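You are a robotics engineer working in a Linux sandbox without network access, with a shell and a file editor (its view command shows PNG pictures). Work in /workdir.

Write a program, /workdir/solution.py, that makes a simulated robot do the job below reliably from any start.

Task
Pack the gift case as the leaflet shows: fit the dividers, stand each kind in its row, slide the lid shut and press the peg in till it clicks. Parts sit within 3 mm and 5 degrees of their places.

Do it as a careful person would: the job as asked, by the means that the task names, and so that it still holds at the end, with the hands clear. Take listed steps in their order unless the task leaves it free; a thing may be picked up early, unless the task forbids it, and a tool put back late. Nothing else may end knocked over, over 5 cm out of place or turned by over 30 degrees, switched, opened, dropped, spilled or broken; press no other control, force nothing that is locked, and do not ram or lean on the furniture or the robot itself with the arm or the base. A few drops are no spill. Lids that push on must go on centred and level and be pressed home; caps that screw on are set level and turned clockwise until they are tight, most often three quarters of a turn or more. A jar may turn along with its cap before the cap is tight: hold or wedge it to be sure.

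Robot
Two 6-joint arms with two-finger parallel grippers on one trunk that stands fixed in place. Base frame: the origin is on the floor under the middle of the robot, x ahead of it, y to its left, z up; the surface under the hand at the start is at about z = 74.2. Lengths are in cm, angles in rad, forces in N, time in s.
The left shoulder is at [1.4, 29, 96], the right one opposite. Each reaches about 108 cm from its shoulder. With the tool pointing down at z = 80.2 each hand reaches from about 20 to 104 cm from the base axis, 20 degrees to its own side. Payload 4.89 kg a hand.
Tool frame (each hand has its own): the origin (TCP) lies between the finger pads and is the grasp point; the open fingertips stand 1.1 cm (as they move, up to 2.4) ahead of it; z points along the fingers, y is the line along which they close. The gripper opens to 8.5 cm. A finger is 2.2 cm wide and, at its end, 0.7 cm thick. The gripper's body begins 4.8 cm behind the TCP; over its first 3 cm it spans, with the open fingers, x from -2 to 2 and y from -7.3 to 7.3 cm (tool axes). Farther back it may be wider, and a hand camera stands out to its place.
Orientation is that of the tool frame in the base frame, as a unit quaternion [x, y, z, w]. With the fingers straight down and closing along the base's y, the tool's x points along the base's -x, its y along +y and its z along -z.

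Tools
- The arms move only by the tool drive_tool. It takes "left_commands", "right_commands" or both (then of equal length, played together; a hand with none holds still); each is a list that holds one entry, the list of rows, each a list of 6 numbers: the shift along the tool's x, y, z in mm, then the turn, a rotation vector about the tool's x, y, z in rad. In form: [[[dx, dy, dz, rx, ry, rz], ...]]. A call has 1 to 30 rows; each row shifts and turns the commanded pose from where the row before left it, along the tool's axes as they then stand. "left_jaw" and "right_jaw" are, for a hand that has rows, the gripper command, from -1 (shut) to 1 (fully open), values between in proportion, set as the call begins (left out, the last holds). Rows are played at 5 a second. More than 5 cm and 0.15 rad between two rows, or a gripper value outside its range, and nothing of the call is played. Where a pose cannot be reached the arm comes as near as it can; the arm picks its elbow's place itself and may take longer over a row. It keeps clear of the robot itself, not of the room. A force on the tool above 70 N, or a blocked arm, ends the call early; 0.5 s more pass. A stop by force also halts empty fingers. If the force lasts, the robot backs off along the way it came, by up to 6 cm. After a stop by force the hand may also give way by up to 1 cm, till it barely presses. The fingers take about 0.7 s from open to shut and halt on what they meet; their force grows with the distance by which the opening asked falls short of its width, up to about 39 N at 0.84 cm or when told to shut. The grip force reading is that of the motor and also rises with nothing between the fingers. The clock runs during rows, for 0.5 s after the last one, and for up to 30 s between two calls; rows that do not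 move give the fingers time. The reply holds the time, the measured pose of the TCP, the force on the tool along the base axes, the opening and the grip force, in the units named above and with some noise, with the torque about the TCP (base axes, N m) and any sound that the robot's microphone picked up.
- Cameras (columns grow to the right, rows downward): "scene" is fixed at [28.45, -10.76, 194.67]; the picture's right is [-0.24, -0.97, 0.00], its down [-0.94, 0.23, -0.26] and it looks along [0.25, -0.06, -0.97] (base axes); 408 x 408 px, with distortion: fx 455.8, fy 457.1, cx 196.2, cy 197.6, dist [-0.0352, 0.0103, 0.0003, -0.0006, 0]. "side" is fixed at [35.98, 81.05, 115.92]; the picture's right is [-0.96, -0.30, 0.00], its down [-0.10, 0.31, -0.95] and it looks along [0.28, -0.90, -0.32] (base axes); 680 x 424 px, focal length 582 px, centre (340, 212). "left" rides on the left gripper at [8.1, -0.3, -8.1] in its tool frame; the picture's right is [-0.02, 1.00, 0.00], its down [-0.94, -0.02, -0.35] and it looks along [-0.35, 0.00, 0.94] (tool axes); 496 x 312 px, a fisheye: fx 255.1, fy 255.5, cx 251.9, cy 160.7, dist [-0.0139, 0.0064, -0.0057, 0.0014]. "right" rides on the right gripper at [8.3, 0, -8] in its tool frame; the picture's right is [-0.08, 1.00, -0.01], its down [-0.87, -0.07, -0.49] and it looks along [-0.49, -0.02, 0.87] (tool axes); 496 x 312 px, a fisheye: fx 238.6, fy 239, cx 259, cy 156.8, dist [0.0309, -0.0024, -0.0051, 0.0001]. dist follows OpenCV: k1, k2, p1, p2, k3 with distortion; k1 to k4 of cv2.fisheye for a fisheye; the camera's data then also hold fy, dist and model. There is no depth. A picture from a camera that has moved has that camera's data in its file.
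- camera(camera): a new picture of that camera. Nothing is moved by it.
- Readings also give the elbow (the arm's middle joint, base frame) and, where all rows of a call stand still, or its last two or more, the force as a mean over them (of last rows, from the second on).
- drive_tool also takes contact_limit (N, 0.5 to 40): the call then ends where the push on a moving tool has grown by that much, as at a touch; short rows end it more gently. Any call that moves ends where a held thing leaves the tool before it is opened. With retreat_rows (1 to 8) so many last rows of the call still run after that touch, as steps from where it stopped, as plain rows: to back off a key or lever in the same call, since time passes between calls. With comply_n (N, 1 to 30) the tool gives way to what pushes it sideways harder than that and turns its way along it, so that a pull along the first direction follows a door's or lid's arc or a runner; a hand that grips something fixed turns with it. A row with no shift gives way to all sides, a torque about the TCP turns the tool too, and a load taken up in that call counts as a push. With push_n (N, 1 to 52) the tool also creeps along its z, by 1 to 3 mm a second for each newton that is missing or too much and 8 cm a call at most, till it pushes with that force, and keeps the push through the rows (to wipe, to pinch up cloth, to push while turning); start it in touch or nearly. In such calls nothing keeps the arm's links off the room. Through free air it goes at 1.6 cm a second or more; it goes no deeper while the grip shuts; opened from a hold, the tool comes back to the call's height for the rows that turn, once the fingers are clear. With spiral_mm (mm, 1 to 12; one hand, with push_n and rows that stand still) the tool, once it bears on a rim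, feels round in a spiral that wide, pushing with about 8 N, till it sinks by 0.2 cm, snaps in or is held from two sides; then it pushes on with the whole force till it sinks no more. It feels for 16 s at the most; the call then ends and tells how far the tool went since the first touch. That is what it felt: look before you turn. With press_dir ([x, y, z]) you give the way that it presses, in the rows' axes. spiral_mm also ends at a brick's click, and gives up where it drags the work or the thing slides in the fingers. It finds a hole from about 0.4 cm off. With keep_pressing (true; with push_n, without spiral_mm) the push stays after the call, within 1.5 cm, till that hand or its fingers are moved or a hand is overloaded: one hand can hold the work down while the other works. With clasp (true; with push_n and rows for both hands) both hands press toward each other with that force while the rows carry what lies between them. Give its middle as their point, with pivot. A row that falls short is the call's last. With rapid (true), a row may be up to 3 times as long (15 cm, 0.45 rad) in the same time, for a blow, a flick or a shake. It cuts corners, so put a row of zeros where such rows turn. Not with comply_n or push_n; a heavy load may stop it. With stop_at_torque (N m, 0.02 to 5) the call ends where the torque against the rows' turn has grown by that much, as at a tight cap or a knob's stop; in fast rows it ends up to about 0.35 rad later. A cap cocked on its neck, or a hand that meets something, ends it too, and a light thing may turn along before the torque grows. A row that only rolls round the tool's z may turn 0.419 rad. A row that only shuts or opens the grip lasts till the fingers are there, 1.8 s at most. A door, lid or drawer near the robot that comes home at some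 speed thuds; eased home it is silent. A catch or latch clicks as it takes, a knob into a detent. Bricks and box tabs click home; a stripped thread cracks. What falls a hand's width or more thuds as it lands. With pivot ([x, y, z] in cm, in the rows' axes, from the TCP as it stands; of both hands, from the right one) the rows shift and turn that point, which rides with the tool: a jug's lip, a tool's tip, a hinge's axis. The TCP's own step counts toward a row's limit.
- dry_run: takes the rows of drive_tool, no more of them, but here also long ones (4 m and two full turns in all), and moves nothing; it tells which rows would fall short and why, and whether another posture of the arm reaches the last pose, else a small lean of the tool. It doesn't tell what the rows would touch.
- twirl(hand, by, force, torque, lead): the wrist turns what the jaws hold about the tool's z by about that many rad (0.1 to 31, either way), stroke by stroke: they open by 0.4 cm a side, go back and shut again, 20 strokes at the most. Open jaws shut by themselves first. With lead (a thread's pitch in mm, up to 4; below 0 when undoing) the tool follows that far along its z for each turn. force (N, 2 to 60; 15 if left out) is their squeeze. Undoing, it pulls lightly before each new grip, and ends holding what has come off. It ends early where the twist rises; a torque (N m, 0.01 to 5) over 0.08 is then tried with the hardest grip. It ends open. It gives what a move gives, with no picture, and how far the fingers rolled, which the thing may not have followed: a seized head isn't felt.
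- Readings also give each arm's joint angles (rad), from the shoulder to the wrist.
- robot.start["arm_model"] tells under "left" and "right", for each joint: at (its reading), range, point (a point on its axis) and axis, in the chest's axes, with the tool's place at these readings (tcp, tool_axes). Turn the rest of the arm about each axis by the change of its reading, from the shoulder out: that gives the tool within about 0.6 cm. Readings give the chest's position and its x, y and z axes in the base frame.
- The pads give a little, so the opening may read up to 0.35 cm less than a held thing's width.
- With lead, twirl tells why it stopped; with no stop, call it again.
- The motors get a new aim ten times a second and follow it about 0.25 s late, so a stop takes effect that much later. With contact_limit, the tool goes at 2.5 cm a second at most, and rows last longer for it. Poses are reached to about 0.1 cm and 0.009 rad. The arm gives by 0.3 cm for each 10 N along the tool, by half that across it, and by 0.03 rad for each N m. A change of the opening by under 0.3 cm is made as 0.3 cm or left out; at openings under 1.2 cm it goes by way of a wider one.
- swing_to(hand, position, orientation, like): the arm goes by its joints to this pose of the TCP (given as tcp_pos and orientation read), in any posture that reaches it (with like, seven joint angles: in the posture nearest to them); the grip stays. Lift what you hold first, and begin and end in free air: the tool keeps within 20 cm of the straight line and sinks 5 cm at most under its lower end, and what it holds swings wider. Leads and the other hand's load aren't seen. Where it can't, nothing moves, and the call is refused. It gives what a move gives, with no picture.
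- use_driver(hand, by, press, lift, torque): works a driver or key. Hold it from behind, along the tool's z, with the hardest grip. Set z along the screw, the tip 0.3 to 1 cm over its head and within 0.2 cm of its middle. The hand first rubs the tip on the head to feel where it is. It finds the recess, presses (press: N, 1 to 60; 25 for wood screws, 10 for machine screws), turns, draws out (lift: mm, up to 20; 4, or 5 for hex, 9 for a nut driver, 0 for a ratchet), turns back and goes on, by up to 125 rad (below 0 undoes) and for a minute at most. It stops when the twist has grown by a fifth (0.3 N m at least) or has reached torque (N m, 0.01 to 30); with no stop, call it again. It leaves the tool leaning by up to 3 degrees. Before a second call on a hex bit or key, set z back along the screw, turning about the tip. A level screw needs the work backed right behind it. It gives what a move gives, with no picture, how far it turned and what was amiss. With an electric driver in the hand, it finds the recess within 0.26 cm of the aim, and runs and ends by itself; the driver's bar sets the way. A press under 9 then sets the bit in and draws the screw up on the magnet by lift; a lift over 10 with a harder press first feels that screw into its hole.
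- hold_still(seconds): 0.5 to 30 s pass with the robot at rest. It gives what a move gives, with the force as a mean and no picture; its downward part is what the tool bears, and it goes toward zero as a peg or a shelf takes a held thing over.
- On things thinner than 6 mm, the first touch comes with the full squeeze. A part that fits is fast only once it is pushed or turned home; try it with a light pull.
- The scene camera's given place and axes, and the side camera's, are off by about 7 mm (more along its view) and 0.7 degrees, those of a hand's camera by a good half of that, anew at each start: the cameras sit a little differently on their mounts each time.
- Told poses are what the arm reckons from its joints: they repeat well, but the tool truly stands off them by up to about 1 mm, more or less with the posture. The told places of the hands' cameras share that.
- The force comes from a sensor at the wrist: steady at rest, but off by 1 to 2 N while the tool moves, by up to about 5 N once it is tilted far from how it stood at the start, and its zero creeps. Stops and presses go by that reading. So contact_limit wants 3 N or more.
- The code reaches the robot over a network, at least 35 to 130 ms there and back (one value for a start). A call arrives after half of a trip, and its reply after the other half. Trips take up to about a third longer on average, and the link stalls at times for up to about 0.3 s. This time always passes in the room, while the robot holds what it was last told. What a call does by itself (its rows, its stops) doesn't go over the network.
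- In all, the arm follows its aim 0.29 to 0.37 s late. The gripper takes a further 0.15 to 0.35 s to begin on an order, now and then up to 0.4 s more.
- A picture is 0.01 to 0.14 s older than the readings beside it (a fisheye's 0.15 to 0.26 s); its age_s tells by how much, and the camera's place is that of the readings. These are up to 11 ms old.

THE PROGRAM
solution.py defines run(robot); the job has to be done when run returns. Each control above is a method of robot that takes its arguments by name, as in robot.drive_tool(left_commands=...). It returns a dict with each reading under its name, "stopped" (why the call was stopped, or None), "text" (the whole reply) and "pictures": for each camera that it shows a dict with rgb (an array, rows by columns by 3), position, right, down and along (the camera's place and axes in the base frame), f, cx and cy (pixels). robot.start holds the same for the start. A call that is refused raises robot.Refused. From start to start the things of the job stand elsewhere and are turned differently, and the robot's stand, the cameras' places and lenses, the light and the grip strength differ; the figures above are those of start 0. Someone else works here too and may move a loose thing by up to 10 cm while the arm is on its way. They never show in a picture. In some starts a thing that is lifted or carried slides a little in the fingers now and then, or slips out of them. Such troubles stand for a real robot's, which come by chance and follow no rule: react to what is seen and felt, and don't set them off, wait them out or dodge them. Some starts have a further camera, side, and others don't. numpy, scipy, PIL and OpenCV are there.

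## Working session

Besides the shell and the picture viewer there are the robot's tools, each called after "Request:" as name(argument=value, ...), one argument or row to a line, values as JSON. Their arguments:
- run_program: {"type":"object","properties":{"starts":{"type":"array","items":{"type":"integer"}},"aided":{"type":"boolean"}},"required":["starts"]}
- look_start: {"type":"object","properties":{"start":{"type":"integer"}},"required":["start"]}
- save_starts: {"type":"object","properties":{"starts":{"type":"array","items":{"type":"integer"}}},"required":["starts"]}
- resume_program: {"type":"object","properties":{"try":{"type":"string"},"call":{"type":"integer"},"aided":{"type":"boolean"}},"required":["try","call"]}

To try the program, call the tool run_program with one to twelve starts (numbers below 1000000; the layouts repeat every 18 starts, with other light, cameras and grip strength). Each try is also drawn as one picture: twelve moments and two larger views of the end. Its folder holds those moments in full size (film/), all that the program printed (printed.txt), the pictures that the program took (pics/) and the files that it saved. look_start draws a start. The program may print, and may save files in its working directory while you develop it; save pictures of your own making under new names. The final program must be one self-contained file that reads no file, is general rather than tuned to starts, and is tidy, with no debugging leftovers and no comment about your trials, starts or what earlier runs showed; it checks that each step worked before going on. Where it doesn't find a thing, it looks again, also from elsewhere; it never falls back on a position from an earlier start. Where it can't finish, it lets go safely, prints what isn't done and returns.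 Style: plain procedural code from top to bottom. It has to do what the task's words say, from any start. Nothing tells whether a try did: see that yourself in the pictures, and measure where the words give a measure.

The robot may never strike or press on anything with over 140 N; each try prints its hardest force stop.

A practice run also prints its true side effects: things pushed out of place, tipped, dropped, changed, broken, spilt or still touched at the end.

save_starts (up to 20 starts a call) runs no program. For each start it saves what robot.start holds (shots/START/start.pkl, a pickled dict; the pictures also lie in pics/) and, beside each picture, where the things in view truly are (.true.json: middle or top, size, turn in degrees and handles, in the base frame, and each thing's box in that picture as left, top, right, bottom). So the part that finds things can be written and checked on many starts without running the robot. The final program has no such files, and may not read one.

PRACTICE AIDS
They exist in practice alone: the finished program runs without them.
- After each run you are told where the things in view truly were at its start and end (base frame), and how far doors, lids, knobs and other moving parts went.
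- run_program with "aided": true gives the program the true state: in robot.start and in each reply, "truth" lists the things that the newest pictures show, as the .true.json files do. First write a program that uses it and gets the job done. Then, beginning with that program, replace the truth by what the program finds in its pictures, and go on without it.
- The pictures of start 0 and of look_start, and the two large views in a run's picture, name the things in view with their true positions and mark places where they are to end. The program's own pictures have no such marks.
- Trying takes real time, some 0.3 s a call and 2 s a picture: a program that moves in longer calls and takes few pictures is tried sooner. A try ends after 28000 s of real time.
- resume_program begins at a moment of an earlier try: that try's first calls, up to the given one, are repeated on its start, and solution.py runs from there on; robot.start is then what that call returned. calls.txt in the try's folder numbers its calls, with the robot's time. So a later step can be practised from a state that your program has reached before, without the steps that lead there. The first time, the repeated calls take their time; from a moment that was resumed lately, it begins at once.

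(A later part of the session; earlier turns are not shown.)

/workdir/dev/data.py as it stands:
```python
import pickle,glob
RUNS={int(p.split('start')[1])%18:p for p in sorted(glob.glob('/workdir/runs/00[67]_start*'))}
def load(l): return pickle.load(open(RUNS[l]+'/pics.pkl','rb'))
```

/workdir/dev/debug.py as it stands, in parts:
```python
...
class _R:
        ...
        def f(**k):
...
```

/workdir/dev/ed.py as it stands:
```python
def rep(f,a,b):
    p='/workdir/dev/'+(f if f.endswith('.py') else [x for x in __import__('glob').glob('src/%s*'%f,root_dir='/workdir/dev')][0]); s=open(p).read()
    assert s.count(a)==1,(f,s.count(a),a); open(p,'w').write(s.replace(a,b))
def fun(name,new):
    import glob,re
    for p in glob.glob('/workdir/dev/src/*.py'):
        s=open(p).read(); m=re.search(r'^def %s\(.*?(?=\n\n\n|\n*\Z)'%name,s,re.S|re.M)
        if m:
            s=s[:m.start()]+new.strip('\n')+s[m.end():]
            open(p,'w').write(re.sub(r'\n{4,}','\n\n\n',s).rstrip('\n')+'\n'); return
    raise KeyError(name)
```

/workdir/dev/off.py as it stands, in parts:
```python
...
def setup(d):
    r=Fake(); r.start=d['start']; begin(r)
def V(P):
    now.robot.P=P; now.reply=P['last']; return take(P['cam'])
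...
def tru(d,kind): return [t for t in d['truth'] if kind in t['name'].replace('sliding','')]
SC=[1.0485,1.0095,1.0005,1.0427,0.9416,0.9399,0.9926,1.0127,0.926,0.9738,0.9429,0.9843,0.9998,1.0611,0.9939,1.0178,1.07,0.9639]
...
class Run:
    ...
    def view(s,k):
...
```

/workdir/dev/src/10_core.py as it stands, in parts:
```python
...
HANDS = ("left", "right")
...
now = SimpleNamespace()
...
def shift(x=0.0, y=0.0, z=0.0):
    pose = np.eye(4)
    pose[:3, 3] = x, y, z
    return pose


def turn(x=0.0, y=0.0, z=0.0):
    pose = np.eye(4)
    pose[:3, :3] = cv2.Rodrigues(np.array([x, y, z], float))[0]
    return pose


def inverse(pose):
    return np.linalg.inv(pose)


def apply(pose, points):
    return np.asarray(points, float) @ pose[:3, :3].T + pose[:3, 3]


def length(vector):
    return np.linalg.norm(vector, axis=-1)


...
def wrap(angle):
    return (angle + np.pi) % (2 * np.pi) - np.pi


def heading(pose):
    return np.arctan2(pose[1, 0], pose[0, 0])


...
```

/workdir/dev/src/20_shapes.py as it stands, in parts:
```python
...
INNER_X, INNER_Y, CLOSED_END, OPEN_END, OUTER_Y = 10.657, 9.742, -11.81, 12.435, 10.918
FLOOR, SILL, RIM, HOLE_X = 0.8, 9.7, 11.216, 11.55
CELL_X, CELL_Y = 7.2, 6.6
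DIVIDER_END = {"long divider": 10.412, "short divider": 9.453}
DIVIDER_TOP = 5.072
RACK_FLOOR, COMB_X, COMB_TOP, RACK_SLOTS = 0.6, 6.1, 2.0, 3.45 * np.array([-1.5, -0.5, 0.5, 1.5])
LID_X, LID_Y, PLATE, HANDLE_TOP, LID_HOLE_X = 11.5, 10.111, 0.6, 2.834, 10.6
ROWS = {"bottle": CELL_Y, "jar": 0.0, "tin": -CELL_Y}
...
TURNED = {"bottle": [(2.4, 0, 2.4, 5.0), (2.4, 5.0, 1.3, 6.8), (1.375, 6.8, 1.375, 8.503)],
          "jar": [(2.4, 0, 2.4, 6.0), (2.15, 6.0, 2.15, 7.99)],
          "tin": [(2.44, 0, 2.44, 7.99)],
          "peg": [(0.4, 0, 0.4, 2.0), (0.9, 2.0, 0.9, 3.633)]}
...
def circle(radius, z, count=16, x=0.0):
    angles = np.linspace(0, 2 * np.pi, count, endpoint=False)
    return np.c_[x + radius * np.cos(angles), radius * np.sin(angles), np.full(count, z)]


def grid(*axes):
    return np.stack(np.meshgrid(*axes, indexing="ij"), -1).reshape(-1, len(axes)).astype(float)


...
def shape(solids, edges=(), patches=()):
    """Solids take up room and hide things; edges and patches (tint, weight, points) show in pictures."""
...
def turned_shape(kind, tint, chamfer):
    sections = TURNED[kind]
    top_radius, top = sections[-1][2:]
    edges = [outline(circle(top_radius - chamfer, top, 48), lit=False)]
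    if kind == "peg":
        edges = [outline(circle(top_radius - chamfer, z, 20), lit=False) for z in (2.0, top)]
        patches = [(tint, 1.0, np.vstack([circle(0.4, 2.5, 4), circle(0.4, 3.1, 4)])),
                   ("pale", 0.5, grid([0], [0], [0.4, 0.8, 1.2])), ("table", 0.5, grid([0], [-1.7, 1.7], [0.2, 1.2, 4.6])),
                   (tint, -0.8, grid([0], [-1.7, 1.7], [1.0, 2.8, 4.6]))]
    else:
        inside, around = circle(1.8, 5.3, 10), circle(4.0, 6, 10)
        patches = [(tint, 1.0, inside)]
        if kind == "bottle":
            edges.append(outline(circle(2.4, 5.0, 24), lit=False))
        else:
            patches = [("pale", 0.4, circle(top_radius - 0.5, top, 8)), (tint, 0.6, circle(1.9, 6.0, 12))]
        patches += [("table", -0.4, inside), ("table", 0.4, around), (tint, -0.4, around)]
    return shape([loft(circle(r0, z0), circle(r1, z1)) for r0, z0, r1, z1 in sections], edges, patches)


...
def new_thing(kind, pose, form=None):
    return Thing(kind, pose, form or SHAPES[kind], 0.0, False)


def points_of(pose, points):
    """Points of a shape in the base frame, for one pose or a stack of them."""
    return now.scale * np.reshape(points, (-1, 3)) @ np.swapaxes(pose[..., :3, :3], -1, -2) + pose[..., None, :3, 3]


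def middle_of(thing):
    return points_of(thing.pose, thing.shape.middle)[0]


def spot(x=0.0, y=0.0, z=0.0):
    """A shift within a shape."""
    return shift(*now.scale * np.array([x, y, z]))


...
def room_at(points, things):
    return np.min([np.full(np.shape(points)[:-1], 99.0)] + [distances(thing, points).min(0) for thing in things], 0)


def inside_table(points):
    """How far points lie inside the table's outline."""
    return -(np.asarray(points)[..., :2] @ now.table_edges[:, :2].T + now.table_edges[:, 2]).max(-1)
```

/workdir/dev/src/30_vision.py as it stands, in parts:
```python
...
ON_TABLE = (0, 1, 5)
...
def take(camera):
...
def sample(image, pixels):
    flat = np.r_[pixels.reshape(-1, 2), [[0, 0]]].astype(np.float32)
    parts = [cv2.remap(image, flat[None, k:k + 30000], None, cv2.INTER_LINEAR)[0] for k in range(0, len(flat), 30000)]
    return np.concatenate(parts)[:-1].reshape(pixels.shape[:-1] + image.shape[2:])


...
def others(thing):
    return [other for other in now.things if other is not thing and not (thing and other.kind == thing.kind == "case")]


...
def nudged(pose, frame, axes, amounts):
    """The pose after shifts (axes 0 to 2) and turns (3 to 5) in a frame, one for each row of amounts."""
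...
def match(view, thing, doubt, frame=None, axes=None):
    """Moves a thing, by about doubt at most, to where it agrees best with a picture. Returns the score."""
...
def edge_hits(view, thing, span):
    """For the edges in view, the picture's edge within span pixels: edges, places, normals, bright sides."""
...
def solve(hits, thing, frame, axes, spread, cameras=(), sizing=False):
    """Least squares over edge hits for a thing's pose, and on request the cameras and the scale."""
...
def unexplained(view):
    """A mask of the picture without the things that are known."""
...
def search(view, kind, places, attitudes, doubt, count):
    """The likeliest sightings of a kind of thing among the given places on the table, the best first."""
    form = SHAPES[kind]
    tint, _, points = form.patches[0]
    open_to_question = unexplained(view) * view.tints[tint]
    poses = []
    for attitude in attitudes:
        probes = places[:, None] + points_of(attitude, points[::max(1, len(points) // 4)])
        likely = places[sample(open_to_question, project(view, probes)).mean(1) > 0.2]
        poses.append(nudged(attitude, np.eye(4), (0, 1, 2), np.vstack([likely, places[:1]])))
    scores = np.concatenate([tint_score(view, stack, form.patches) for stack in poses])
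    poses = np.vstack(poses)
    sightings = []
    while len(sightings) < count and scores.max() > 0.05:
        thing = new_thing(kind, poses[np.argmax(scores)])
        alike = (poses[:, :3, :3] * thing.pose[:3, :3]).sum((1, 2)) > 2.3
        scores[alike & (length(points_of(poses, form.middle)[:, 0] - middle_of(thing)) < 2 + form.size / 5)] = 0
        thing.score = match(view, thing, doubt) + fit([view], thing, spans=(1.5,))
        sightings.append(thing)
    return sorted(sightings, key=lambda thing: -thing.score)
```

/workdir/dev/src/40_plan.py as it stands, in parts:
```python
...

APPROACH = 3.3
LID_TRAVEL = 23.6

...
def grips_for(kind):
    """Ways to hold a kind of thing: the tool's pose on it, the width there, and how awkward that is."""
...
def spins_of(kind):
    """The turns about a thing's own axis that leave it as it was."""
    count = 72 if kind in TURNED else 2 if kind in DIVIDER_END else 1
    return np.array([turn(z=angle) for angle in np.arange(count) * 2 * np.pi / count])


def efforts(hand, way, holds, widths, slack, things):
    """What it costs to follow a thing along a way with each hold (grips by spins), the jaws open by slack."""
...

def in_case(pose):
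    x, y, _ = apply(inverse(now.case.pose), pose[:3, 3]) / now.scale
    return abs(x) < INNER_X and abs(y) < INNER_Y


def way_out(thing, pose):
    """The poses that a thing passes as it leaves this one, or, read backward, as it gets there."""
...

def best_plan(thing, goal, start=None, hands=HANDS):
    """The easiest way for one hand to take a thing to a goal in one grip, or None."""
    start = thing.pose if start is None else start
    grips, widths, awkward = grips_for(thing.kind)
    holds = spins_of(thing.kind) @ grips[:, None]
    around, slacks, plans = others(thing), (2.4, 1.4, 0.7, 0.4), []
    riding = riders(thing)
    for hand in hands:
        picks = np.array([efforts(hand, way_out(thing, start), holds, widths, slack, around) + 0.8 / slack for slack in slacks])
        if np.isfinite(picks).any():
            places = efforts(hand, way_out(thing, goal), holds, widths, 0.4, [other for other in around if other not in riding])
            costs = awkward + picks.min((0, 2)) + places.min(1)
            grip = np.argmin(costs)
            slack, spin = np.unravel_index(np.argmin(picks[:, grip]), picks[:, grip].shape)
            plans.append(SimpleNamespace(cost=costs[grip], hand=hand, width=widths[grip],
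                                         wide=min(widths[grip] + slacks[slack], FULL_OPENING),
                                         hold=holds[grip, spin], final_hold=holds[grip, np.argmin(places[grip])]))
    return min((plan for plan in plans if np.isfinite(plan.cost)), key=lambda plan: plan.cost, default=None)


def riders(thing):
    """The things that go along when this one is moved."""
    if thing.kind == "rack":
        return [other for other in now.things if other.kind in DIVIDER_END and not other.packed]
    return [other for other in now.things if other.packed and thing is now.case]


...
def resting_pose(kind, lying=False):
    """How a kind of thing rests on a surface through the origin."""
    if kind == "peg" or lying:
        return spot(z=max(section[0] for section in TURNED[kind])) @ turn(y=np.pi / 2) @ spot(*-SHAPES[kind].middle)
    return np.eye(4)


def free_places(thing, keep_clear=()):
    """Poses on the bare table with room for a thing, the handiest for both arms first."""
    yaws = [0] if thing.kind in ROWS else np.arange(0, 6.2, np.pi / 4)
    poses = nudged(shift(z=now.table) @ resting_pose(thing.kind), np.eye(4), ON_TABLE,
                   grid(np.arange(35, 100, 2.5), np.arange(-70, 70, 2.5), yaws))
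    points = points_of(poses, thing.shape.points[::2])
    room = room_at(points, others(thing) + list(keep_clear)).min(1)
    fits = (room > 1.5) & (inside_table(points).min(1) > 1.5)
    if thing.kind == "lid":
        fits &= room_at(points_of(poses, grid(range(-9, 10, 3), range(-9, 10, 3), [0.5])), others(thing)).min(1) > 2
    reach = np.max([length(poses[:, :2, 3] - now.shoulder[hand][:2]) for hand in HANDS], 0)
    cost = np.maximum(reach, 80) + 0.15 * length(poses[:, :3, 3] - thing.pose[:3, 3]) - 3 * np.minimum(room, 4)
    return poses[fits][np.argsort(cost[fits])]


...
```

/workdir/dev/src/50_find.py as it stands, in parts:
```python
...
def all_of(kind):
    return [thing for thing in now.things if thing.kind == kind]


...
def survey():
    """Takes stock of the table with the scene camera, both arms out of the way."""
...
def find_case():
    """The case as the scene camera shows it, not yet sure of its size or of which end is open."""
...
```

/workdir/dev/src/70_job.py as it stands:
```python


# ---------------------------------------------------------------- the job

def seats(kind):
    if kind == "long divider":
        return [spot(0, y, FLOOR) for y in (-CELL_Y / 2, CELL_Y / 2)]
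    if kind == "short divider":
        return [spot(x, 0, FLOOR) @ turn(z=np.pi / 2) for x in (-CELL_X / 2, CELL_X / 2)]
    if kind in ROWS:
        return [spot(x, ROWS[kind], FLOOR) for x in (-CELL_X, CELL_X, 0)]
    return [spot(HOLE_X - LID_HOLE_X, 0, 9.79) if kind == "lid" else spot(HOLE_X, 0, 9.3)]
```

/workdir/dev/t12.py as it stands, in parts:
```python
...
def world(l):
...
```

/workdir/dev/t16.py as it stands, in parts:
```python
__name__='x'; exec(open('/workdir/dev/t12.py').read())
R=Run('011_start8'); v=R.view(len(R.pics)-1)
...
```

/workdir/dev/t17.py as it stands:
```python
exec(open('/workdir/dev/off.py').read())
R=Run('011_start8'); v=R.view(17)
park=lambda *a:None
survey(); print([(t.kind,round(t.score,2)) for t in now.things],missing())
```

Request:
save_starts(
  starts=[100,101,102,103,104,105,106,107,108,109,110,111,112,113,114,115,116,117,118,119],
)

```text
shots/100: start.pkl, pics/000_scene.true.json, pics/000_right.true.json, pics/000_left.true.json, pics/000_side.true.json
shots/101: start.pkl, pics/000_scene.true.json, pics/000_right.true.json, pics/000_left.true.json, pics/000_side.true.json
shots/102: start.pkl, pics/000_scene.true.json, pics/000_right.true.json, pics/000_left.true.json, pics/000_side.true.json
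shots/103: start.pkl, pics/000_scene.true.json, pics/000_right.true.json, pics/000_left.true.json, pics/000_side.true.json
shots/104: start.pkl, pics/000_scene.true.json, pics/000_right.true.json, pics/000_left.true.json, pics/000_side.true.json
shots/105: start.pkl, pics/000_scene.true.json, pics/000_right.true.json, pics/000_left.true.json, pics/000_side.true.json
shots/106: start.pkl, pics/000_scene.true.json, pics/000_right.true.json, pics/000_left.true.json, pics/000_side.true.json
shots/107: start.pkl, pics/000_scene.true.json, pics/000_right.true.json, pics/000_left.true.json, pics/000_side.true.json
shots/108: start.pkl, pics/000_scene.true.json, pics/000_right.true.json, pics/000_left.true.json, pics/000_side.true.json
shots/109: start.pkl, pics/000_scene.true.json, pics/000_right.true.json, pics/000_left.true.json, pics/000_side.true.json
shots/110: start.pkl, pics/000_scene.true.json, pics/000_right.true.json, pics/000_left.true.json, pics/000_side.true.json
shots/111: start.pkl, pics/000_scene.true.json, pics/000_right.true.json, pics/000_left.true.json, pics/000_side.true.json
shots/112: start.pkl, pics/000_scene.true.json, pics/000_right.true.json, pics/000_left.true.json, pics/000_side.true.json
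shots/113: start.pkl, pics/000_scene.true.json, pics/000_right.true.json, pics/000_left.true.json, pics/000_side.true.json
shots/114: start.pkl, pics/000_scene.true.json, pics/000_right.true.json, pics/000_left.true.json, pics/000_side.true.json
shots/115: start.pkl, pics/000_scene.true.json, pics/000_right.true.json, pics/000_left.true.json, pics/000_side.true.json
shots/116: start.pkl, pics/000_scene.true.json, pics/000_right.true.json, pics/000_left.true.json, pics/000_side.true.json
shots/117: start.pkl, pics/000_scene.true.json, pics/000_right.true.json, pics/000_left.true.json, pics/000_side.true.json
shots/118: start.pkl, pics/000_scene.true.json, pics/000_right.true.json, pics/000_left.true.json, pics/000_side.true.json
shots/119: start.pkl, pics/000_scene.true.json, pics/000_right.true.json, pics/000_left.true.json, pics/000_side.true.json
```

```bash
cd /workdir && python3 - <<'E'
import sys; sys.path.insert(0,'dev')
from ed import *
rep('30','''    tint, _, points = form.patches[0]
    open_to_question = unexplained(view) * view.tints[tint]
''','''    points = form.patches[0][2]
    open_to_question = unexplained(view) * np.max([view.tints[tint] for tint, _, own in form.patches if own is points], 0)
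''')
rep('20','''            patches = [("pale", 0.4, circle(top_radius - 0.5, top, 8)), (tint, 0.6, circle(1.9, 6.0, 12))]''','''            # The cap shows either its colour or the glare of the lamp.
            cap = circle(top_radius - 0.5, top, 8)
            patches = [("pale", 0.4, cap), (tint, 0.3, cap), (tint, 0.6, circle(1.9, 6.0, 12))]''')
E
python3 dev/t17.py; head -c 900 shots/100/pics/000_scene.true.json; python3 -c "
import pickle; d=pickle.load(open('/workdir/shots/100/start.pkl','rb')); print(d.keys(), d['pictures']['scene'].keys())"
```

```text
[('case', 0.0), ('lid', np.float64(4.09)), ('leaflet', np.float64(3.38)), ('rack', np.float64(1.74)), ('long divider', 0.0), ('long divider', 0.0), ('long divider', 0.0), ('long divider', 0.0), ('jar', np.float64(3.26)), ('jar', np.float64(3.13)), ('jar', np.float64(3.12)), ('tin', np.float64(2.85)), ('tin', np.float64(2.64)), ('tin', np.float64(2.55)), ('bottle', np.float64(2.53)), ('bottle', np.float64(2.47)), ('bottle', np.float64(2.47)), ('peg', np.float64(2.8)), ('clutter', 0.0), ('clutter', 0.0)] []
{"time_s": 0.0, "things": [{"name": "pine gift case", "centre": [67.3, -41.1, 78.7], "size": [22.9, 20.6, 10.6], "yaw": -126.0, "tilt": 0, "foot_top_z": [73.4, 84.0], "box": [169, 156, 271, 257]}, {"name": "long divider", "centre": [80.4, -14.1, 76.4], "size": [19.6, 0.3, 4.8], "yaw": 39.0, "tilt": 0, "foot_top_z": [74.0, 78.8], "box": [121, 144, 158, 193]}, {"name": "short divider", "centre": [84.5, -19.1, 76.4], "size": [17.8, 0.3, 4.8], "yaw": 39.0, "tilt": 0, "foot_top_z": [74.0, 78.8], "box": [139, 135, 172, 180]}, {"name": "long divider", "centre": [82.4, -16.6, 76.4], "size": [19.6, 0.3, 4.8], "yaw": 39.0, "tilt": 0, "foot_top_z": [74.0, 78.8], "box": [129, 138, 165, 187]}, {"name": "short divider", "centre":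 [86.5, -21.7, 76.4], "size": [17.8, 0.3, 4.8], "yaw": 39.0, "tilt": 0, "foot_top_z": [74.0, 78.8], "box": [146, 129, 180, 174]}, {"name": "small oil bottle", "centre": [29.6,dict_keys(['stopped', 'text', 'time', 'left_tcp_pos', 'left_orientation', 'left_wrist_force', 'left_torque', 'left_width', 'left_grip_force', 'left_joint angles', 'left_elbow', 'right_tcp_pos', 'right_orientation', 'right_wrist_force', 'right_torque', 'right_width', 'right_grip_force', 'right_joint angles', 'right_elbow', 'chest position', 'chest axes', 'pictures', 'arm_model']) dict_keys(['position', 'right', 'down', 'along', 'f', 'cx', 'cy', 'fy', 'dist', 'model', 'age_s', 'rgb'])
```

```bash
cd /workdir && cat > dev/t18.py <<'E'
# survey over saved starts
exec(open('/workdir/dev/off.py').read())
import json
park=lambda *a:None
_admit=admit
def admit(c): CAND.extend(c); _admit(c)
for n in map(int,sys.argv[1:]):
    st=pickle.load(open(f'shots/{n}/start.pkl','rb')); T=json.load(open(f'shots/{n}/pics/000_scene.true.json'))['things']; d=dict(start=st,truth=T)
    setup(d); P=dict(st['pictures']['scene'],cam='scene',last=st); V(P); t0=time.time(); CAND=[]
    c=tru(d,'case')[0]; find_case(); s='%d case %.1f'%(n,length((middle_of(now.case)-c['centre'])[:2]))
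    now.scale=SC[n%18]; now.table=c['foot_top_z'][0]; case=now.case; case.pose=shift(*c['centre'][:2],now.table)@turn(z=np.radians(c['yaw']))@spot(-.312)
    view,si=take('scene'),new_thing('case',case.pose); match(view,si,3.5); solve([edge_hits(view,si,2)],case,case.pose,(),1,['scene'])
    survey()
    err=lambda t:min([length((middle_of(t)-u['centre'])[:2]) for u in tru(d,t.kind)],default=99)
    for k in ['lid',*ROWS,'peg']:
        good=[t.score for t in all_of(k) if err(t)<1.5]; bad=['%.2f(%.0f,%.0f)'%(t.score,*t.pose[:2,3]) for t in all_of(k) if err(t)>=1.5]
        near=max([t.score for t in CAND if t.kind==k and min(length((middle_of(t)-u['centre'])[:2]) for u in T)>3],default=0)
        s+=' | %s %d %.2f/%.2f'%(k[:3],len(good),min(good,default=0),near)+(' BAD %s'%bad if bad else '')
    print(s,'|',*['%s %.1f'%(k[:4],all_of(k)[0].score if all_of(k) else 0) for k in ('leaflet','rack')],'%.0fs'%(time.time()-t0),flush=True)
E
(python3 dev/t18.py $(seq 0 28) > v/o1.txt 2>&1 &  python3 dev/t18.py $(seq 29 36) $(seq 100 119) > v/o2.txt 2>&1; wait); cat v/o1.txt v/o2.txt
```

```text
0 case 0.7 | lid 0 0.00/1.92 | bot 1 2.76/1.20 | jar 3 3.12/0.00 | tin 2 2.82/1.88 | peg 0 0.00/0.02 | leaf 3.3 rack 2.3 6s
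1 case 0.9 | lid 1 3.86/2.43 | bot 2 2.46/1.54 | jar 3 2.44/1.26 | tin 3 2.91/1.13 | peg 1 3.11/0.00 | leaf 2.9 rack 2.3 6s
2 case 1.5 | lid 1 4.07/2.09 | bot 3 2.39/1.12 | jar 3 3.20/1.31 | tin 3 3.05/0.58 | peg 1 3.07/1.44 | leaf 3.2 rack 2.3 7s
3 case 0.7 | lid 1 4.05/2.27 | bot 3 2.65/1.68 | jar 3 3.21/1.35 | tin 3 2.74/2.06 | peg 1 2.96/2.05 | leaf 3.1 rack 1.9 6s
4 case 1.5 | lid 1 4.02/2.50 | bot 3 2.63/1.54 | jar 2 3.23/1.26 | tin 3 3.14/1.93 | peg 1 3.21/1.91 | leaf 3.0 rack 2.2 6s
5 case 0.8 | lid 1 4.04/2.30 | bot 2 2.67/1.50 | jar 3 2.93/1.15 | tin 3 3.13/2.10 | peg 1 2.79/1.93 | leaf 2.8 rack 2.3 6s
6 case 0.6 | lid 1 3.99/2.25 | bot 3 2.58/1.39 | jar 3 3.14/1.69 | tin 2 3.20/1.04 | peg 1 3.23/1.81 | leaf 3.3 rack 2.0 7s
7 case 0.9 | lid 1 4.09/2.31 | bot 2 2.70/1.67 | jar 2 3.16/1.62 | tin 2 3.08/1.39 | peg 1 3.26/1.90 | leaf 3.4 rack 2.1 7s
8 case 3.1 | lid 1 4.09/2.21 | bot 3 2.43/1.49 | jar 3 3.13/1.61 | tin 3 2.57/1.38 | peg 1 2.96/1.09 | leaf 3.4 rack 1.7 6s
9 case 1.6 | lid 1 4.03/2.27 | bot 3 2.67/1.48 | jar 3 2.67/1.38 | tin 2 3.13/2.05 BAD ['2.11(73,52)'] | peg 1 3.12/1.75 | leaf 2.8 rack 2.1 6s
10 case 1.0 | lid 1 3.29/2.39 | bot 3 2.33/1.55 | jar 3 2.51/1.68 | tin 3 2.68/1.63 | peg 1 2.95/2.56 | leaf 3.1 rack 2.1 6s
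11 case 2.5 | lid 1 3.89/2.27 | bot 3 2.23/1.65 | jar 3 2.46/1.37 | tin 2 3.05/1.43 | peg 1 2.94/2.04 | leaf 3.0 rack 2.0 6s
12 case 0.3 | lid 1 3.75/2.62 | bot 3 2.31/1.25 | jar 3 3.08/1.42 | tin 3 3.10/1.69 | peg 1 2.99/1.70 | leaf 3.5 rack 1.9 7s
13 case 1.8 | lid 1 4.06/2.27 | bot 3 1.98/1.48 | jar 3 2.98/1.48 | tin 2 2.89/1.64 BAD ['2.62(61,-55)'] | peg 0 0.00/2.05 | leaf 3.0 rack 2.2 7s
14 case 1.0 | lid 1 4.11/2.51 | bot 3 2.41/1.45 | jar 2 3.15/1.24 | tin 3 3.13/1.41 | peg 1 3.15/1.62 | leaf 3.0 rack 2.3 6s
15 case 2.1 | lid 1 4.04/2.40 | bot 3 2.46/1.51 | jar 3 3.31/1.28 | tin 3 3.19/1.67 | peg 1 3.09/1.84 | leaf 3.2 rack 1.7 7s
16 case 2.5 | lid 1 3.95/2.19 | bot 2 2.40/1.69 | jar 3 3.22/1.20 | tin 3 2.45/1.76 | peg 1 3.22/2.02 | leaf 2.4 rack 2.1 7s
17 case 1.1 | lid 1 3.65/2.02 | bot 3 2.23/1.45 | jar 3 3.15/1.89 | tin 3 2.25/1.36 | peg 1 3.01/1.69 | leaf 3.2 rack 2.1 7s
18 case 0.8 | lid 1 3.72/2.09 | bot 2 2.28/1.66 | jar 3 3.28/1.53 | tin 3 3.23/1.50 | peg 1 3.06/1.70 | leaf 3.6 rack 2.3 7s
19 case 0.1 | lid 1 2.79/2.06 | bot 2 2.34/1.46 | jar 3 2.92/1.47 | tin 3 2.96/1.69 | peg 1 3.08/2.09 | leaf 3.0 rack 2.4 7s
20 case 0.3 | lid 1 4.07/2.31 | bot 3 2.51/1.58 | jar 3 3.08/1.83 | tin 3 2.67/1.58 | peg 1 3.17/1.41 | leaf 3.0 rack 2.2 7s
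21 case 1.6 | lid 1 3.86/2.46 | bot 3 2.12/1.56 | jar 3 3.22/1.69 | tin 2 2.93/1.14 | peg 1 3.10/0.00 | leaf 3.1 rack 2.1 7s
22 case 0.8 | lid 1 4.02/2.44 | bot 3 2.60/1.52 | jar 2 2.30/1.44 | tin 3 2.47/1.07 | peg 1 3.02/0.00 | leaf 3.2 rack 2.4 6s
23 case 1.5 | lid 1 4.00/2.19 | bot 0 0.00/1.49 | jar 2 3.22/1.90 | tin 3 2.16/1.32 | peg 1 2.68/1.34 | leaf 3.3 rack 0.0 6s
24 case 0.9 | lid 1 4.04/2.57 | bot 3 2.55/1.69 | jar 3 3.28/1.32 | tin 3 3.15/0.00 | peg 1 3.30/0.82 | leaf 3.2 rack 2.3 7s
25 case 0.6 | lid 1 4.08/2.12 | bot 3 2.72/1.57 | jar 3 3.05/1.23 | tin 3 3.11/1.86 | peg 1 3.27/2.00 | leaf 3.0 rack 1.7 7s
26 case 0.2 | lid 1 3.47/2.25 | bot 3 2.59/1.48 | jar 3 3.34/2.30 | tin 3 3.12/1.57 | peg 1 3.07/1.43 | leaf 3.2 rack 2.3 7s
27 case 2.3 | lid 1 4.07/2.45 | bot 3 2.08/1.59 | jar 3 3.20/1.76 | tin 3 3.03/1.87 | peg 1 3.25/1.88 | leaf 3.0 rack 2.0 7s
28 case 1.8 | lid 1 3.95/1.97 | bot 3 2.21/1.56 | jar 3 2.32/1.26 | tin 3 2.19/1.95 | peg 1 3.01/1.74 | leaf 3.1 rack 2.4 7s
29 case 0.9 | lid 1 3.64/2.17 | bot 2 2.03/1.61 | jar 2 2.92/2.06 BAD ['2.06(104,30)'] | tin 3 2.60/1.11 | peg 1 2.75/1.66 | leaf 0.0 rack 2.2 6s
30 case 0.8 | lid 1 3.85/2.16 | bot 2 2.40/1.55 | jar 2 3.19/1.70 | tin 2 3.14/1.17 | peg 1 2.75/1.52 | leaf 3.1 rack 2.2 6s
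31 case 1.7 | lid 1 4.07/2.32 | bot 3 2.39/1.58 | jar 3 3.07/1.42 | tin 3 3.05/1.75 | peg 1 3.24/1.61 | leaf 2.7 rack 1.9 6s
32 case 1.2 | lid 1 3.97/2.34 | bot 3 2.59/1.58 | jar 3 2.70/0.91 | tin 3 2.72/1.05 | peg 1 3.25/1.36 | leaf 2.9 rack 2.2 6s
33 case 1.9 | lid 1 3.93/2.19 | bot 2 2.69/1.43 BAD ['2.03(89,27)'] | jar 3 2.86/1.84 | tin 2 2.70/1.08 | peg 1 3.20/0.00 | leaf 2.7 rack 2.3 6s
34 case 0.4 | lid 1 4.03/2.16 | bot 2 2.59/1.51 BAD ['2.17(68,25)'] | jar 3 3.10/1.63 | tin 2 3.14/1.98 | peg 0 0.00/2.03 | leaf 3.0 rack 2.3 6s
35 case 1.0 | lid 1 3.96/2.15 | bot 3 2.59/1.35 | jar 3 3.11/1.57 | tin 3 2.64/1.03 | peg 1 3.13/1.94 | leaf 2.3 rack 2.1 7s
36 case 1.4 | lid 1 3.94/2.03 | bot 2 2.34/1.69 | jar 3 2.92/1.28 | tin 2 2.61/1.12 BAD ['2.10(63,-39)'] | peg 0 0.00/1.55 | leaf 2.7 rack 2.1 6s
100 case 1.0 | lid 1 3.50/2.28 | bot 2 2.29/1.73 | jar 3 2.73/1.51 | tin 3 2.20/1.46 | peg 1 2.95/2.31 | leaf 2.8 rack 2.1 6s
101 case 1.7 | lid 1 3.98/2.16 | bot 2 2.29/1.49 | jar 3 2.95/1.63 | tin 3 3.11/1.50 | peg 1 2.93/1.51 | leaf 3.3 rack 2.4 7s
102 case 0.7 | lid 1 3.99/2.38 | bot 3 2.28/1.46 | jar 3 2.98/1.95 | tin 3 3.21/1.95 | peg 1 3.24/2.07 | leaf 3.4 rack 1.6 7s
103 case 2.2 | lid 1 4.07/2.16 | bot 3 2.53/1.55 | jar 1 3.34/1.48 | tin 3 3.23/1.23 | peg 1 3.04/1.62 | leaf 2.2 rack 2.1 7s
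104 case 1.3 | lid 1 4.06/2.23 | bot 3 2.55/1.59 | jar 2 3.05/1.26 | tin 2 2.60/1.57 | peg 1 3.27/0.00 | leaf 3.0 rack 1.1 6s
105 case 0.8 | lid 1 4.04/2.33 | bot 3 2.10/2.04 | jar 3 3.19/0.99 | tin 3 3.06/1.73 | peg 1 3.15/1.42 | leaf 3.4 rack 1.8 6s
106 case 0.2 | lid 1 4.01/2.16 | bot 3 2.64/1.66 | jar 2 3.36/1.37 | tin 3 3.04/1.90 | peg 1 3.25/2.10 | leaf 3.1 rack 2.3 7s
107 case 1.4 | lid 1 4.08/2.52 | bot 3 2.48/1.65 | jar 3 3.32/1.40 | tin 2 2.88/1.49 | peg 0 0.00/1.41 | leaf 3.4 rack 2.1 6s
108 case 0.2 | lid 1 4.09/2.45 | bot 3 2.51/1.96 | jar 3 3.06/2.07 | tin 3 2.87/1.91 | peg 1 3.18/1.66 | leaf 2.7 rack 2.2 7s
109 case 2.0 | lid 1 3.96/2.31 | bot 3 2.58/1.50 | jar 2 3.19/1.70 | tin 3 2.45/1.03 | peg 1 3.02/1.64 | leaf 3.2 rack 2.5 6s
110 case 0.9 | lid 1 4.07/2.28 | bot 3 2.54/1.56 | jar 3 3.04/2.27 | tin 2 3.20/1.97 | peg 1 3.03/1.94 | leaf 3.2 rack 2.2 7s
111 case 0.7 | lid 1 4.06/2.32 | bot 3 2.19/1.56 | jar 2 3.25/1.34 | tin 2 3.20/1.28 | peg 1 3.25/1.46 | leaf 3.2 rack 2.2 7s
112 case 0.4 | lid 1 4.08/2.35 | bot 3 2.82/1.44 | jar 2 3.18/1.72 | tin 3 3.06/1.51 | peg 1 3.22/0.00 | leaf 3.1 rack 2.3 7s
113 case 1.5 | lid 1 3.96/2.08 | bot 3 2.36/1.54 | jar 3 2.98/1.51 | tin 3 3.06/2.10 | peg 1 3.08/1.79 | leaf 3.2 rack 2.3 7s
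114 case 2.5 | lid 1 4.05/2.25 | bot 2 2.81/1.54 | jar 2 3.30/1.60 | tin 3 3.14/1.14 | peg 1 3.11/1.64 | leaf 3.0 rack 2.0 7s
115 case 1.1 | lid 1 4.06/2.22 | bot 3 2.33/1.60 | jar 2 3.31/1.55 | tin 2 3.16/1.22 | peg 1 3.14/1.13 | leaf 3.3 rack 2.1 7s
116 case 2.7 | lid 0 0.00/2.36 | bot 2 2.63/1.44 | jar 3 3.13/1.79 | tin 3 2.82/1.83 | peg 1 2.72/1.61 | leaf 3.0 rack 2.2 6s
117 case 0.9 | lid 1 3.77/2.28 | bot 3 2.43/1.51 | jar 3 2.88/1.80 | tin 3 2.99/0.86 | peg 1 3.05/1.32 | leaf 2.9 rack 1.8 6s
118 case 0.3 | lid 1 4.01/2.33 | bot 3 2.41/1.46 | jar 3 2.82/1.43 | tin 3 2.70/1.76 | peg 1 2.93/1.91 | leaf 3.1 rack 2.3 7s
119 case 0.7 | lid 1 3.98/2.24 | bot 2 2.37/1.67 | jar 2 2.84/1.43 | tin 3 2.75/1.06 | peg 1 2.79/0.00 | leaf 3.0 rack 2.0 6s
```

```bash
cd /workdir && cp -r dev/src dev/src_bak4 && python3 - <<'E'
import sys; sys.path.insert(0,'dev')
from ed import *
fun('in_case','''
def in_case(pose):
    x, y, z = apply(inverse(now.case.pose), pose[:3, 3]) / now.scale
    return z > SILL - 2 or abs(x) < INNER_X and abs(y) < INNER_Y
''')
rep('40','''def best_plan(thing, goal''','''def hands_at(thing, pose):
    """The hands that can take a thing from this pose, or put it there."""
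    grips, widths, _ = grips_for(thing.kind)
    holds = spins_of(thing.kind) @ grips[:, None]
    return [hand for hand in HANDS if np.isfinite(efforts(hand, way_out(thing, pose), holds, widths, 0.4, others(thing))).any()]


def best_plan(thing, goal''')
fun('free_places','''
def floor_room(thing, poses, things):
    """How much room a thing has to the given things and to the table's edge in each of many poses."""
    cells = grid(np.arange(0, 140, 0.5), np.arange(-100, 100, 0.5), [now.table + 0.5]).reshape(280, 400, 3)
    room = np.float32(np.minimum(room_at(cells, things), inside_table(cells)))
    low, high = thing.shape.points.min(0), thing.shape.points.max(0)
    footprint = thing.shape.points[::3] if thing.kind in TURNED else grid(*np.linspace(low[:2], high[:2], 12).T, [0])
    return sample(room, 2 * points_of(poses, footprint)[..., 1::-1] + [200, 0]).min(-1)


def free_places(thing, keep_clear=()):
    """Poses on the bare table with room for a thing, the handiest for both arms first."""
    yaws = [0] if thing.kind in ROWS else np.arange(0, 6.2, np.pi / 6)
    poses = nudged(shift(z=now.table) @ resting_pose(thing.kind), np.eye(4), ON_TABLE,
                   grid(np.arange(35, 100, 2.5), np.arange(-70, 70, 2.5), yaws))
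    room = floor_room(thing, poses, others(thing) + list(keep_clear))
    reach = np.max([length(poses[:, :2, 3] - now.shoulder[hand][:2]) for hand in HANDS], 0)
    cost = np.maximum(reach, 80) + 0.15 * length(poses[:, :3, 3] - thing.pose[:3, 3]) - 3 * np.minimum(room, 5)
    return poses[room > 1.5][np.argsort(cost[room > 1.5])]


def drag_places(thing):
    """Poses to which the case or the rack can be dragged, those that take the least work first."""
    steps = np.arange(-20, 21, 2.5)
    motions = grid(steps, steps, np.linspace(-1.8, 1.8, 19) if thing is now.case else [0])
    ways = np.array([nudged(thing.pose, shift(*thing.pose[:3, 3]), ON_TABLE, part * motions) for part in np.linspace(0, 1, 7)])
    fixed = [other for other in others(thing) if other.kind not in TURNED and other not in riders(thing)]
    room = floor_room(thing, ways, fixed)
    free = (room[1:] > np.minimum(room[0], 1.2)).all(0)
    work = length(motions * [1, 1, 12])
    for other in now.things:
        if other.kind in TURNED and not other.packed:
            work[free] += 8 * (floor_room(thing, ways[1:, free], [other]).min(0) < 1)
    return ways[-1, free][np.argsort(work[free])]


def seats(kind):
    """The places of a kind of thing in the case."""
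    if kind == "long divider":
        return [spot(0, y, FLOOR) for y in (-CELL_Y / 2, CELL_Y / 2)]
    if kind == "short divider":
        return [spot(x, 0, FLOOR) @ turn(z=np.pi / 2) for x in (-CELL_X / 2, CELL_X / 2)]
    if kind in ROWS:
        return [spot(x, ROWS[kind], FLOOR) for x in (-CELL_X, CELL_X, 0)]
    return [spot(HOLE_X - LID_HOLE_X, 0, GROOVE) if kind == "lid" else spot(HOLE_X, 0, PEG_SET)]


def nearest_hand(point):
    return min(HANDS, key=lambda hand: length(point - now.shoulder[hand]))


def workable(pose):
    """Whether everything that is still to be packed can get to its seat, with the case standing at this pose."""
    case, things, rack = now.case, now.things, all_of("rack")[0].pose[:3, 3]
    at_rack = {nearest_hand(rack), *(hand for hand in HANDS if length(rack - now.shoulder[hand]) < 90)}
    tall = all_of("leaflet") + all_of("clutter")
    parts = [new_thing(kind, pose @ seat) for kind in ORDER for seat in seats(kind)]
    now.case = new_thing("case", pose)
    lid = parts[-2]
    possible = room_at(points_of(way_out(lid, lid.pose), lid.shape.points), tall).min() > 1
    for index in sorted(range(sum(thing.packed for thing in things), len(parts)), key=lambda k: (parts[k].kind in ROWS, -k)):
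        part, now.things = parts[index], [now.case, *tall, *parts[:index]]
        possible = possible and any(hand in at_rack or part.kind not in DIVIDER_END for hand in hands_at(part, part.pose))
    now.case, now.things = case, things
    return possible
''')
rep('40','''APPROACH = 3.3
''','''ORDER = ("long divider", "short divider", "bottle", "jar", "tin", "lid", "peg")
APPROACH = 3.3
''')
rep('20','''CELL_X, CELL_Y = 7.2, 6.6
''','''CELL_X, CELL_Y = 7.2, 6.6
# Heights of the lid's underside in its groove, and of the peg's tip when it is just set in and when it is home.
GROOVE, PEG_SET, PEG_HOME = 9.79, 9.3, 8.32
''')
open('dev/src/70_job.py','w').write('')
E
cat > dev/t19.py <<'E'
__name__='x'; src=open('/workdir/dev/t12.py').read(); exec(src[:src.index('def seats')])
for l in map(int,sys.argv[1:]):
    world(l); t0=time.time(); ok=workable(now.case.pose); s='%d %s %.1fs'%(l,ok,time.time()-t0)
    if not ok:
        P=drag_places(now.case); s+=' n=%d %.1fs'%(len(P),time.time()-t0)
        for k,p in enumerate(P):
            if workable(shift(1.5)@p) and (pl:=best_plan(now.case,p)):
                way=way_out(now.case,p)
                s+=' #%d move %s %.0fdeg by %s, in the way: %s'%(k,(p-now.case.pose)[:2,3],np.degrees(wrap(heading(p)-heading(now.case.pose))),pl.hand,[o.kind for o in now.things if o.kind in TURNED and floor_room(now.case,way[:-1],[o]).min()<1]); break
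    print(s,'%.0fs'%(time.time()-t0),flush=True)
E
(timeout 550 python3 dev/t19.py $(seq 0 9) > v/o1.txt 2>&1 &  timeout 550 python3 dev/t19.py $(seq 10 17) > v/o2.txt 2>&1; wait); cat v/o1.txt v/o2.txt
```

```text
0 True 3.4s 3s
1 True 3.8s 4s
2 True 3.6s 4s
3 True 3.6s 4s
4 True 3.6s 4s
5 True 2.7s 3s
6 True 3.6s 4s
7 True 3.0s 3s
8 True 3.9s 4s
9 False 0.0s n=1152 0.7s #148 move [-7.5  5. ] 34deg by left, in the way: [] 3s
10 True 2.2s 2s
11 True 3.8s 4s
12 True 1.9s 2s
13 False 0.0s n=465 0.8s #24 move [-5.   2.5] 0deg by right, in the way: ['bottle'] 6s
14 True 4.2s 4s
15 False 0.0s n=490 0.8s #184 move [-7.5  2.5] -57deg by right, in the way: ['bottle', 'jar'] 6s
16 True 3.5s 3s
17 True 3.9s 4s
```

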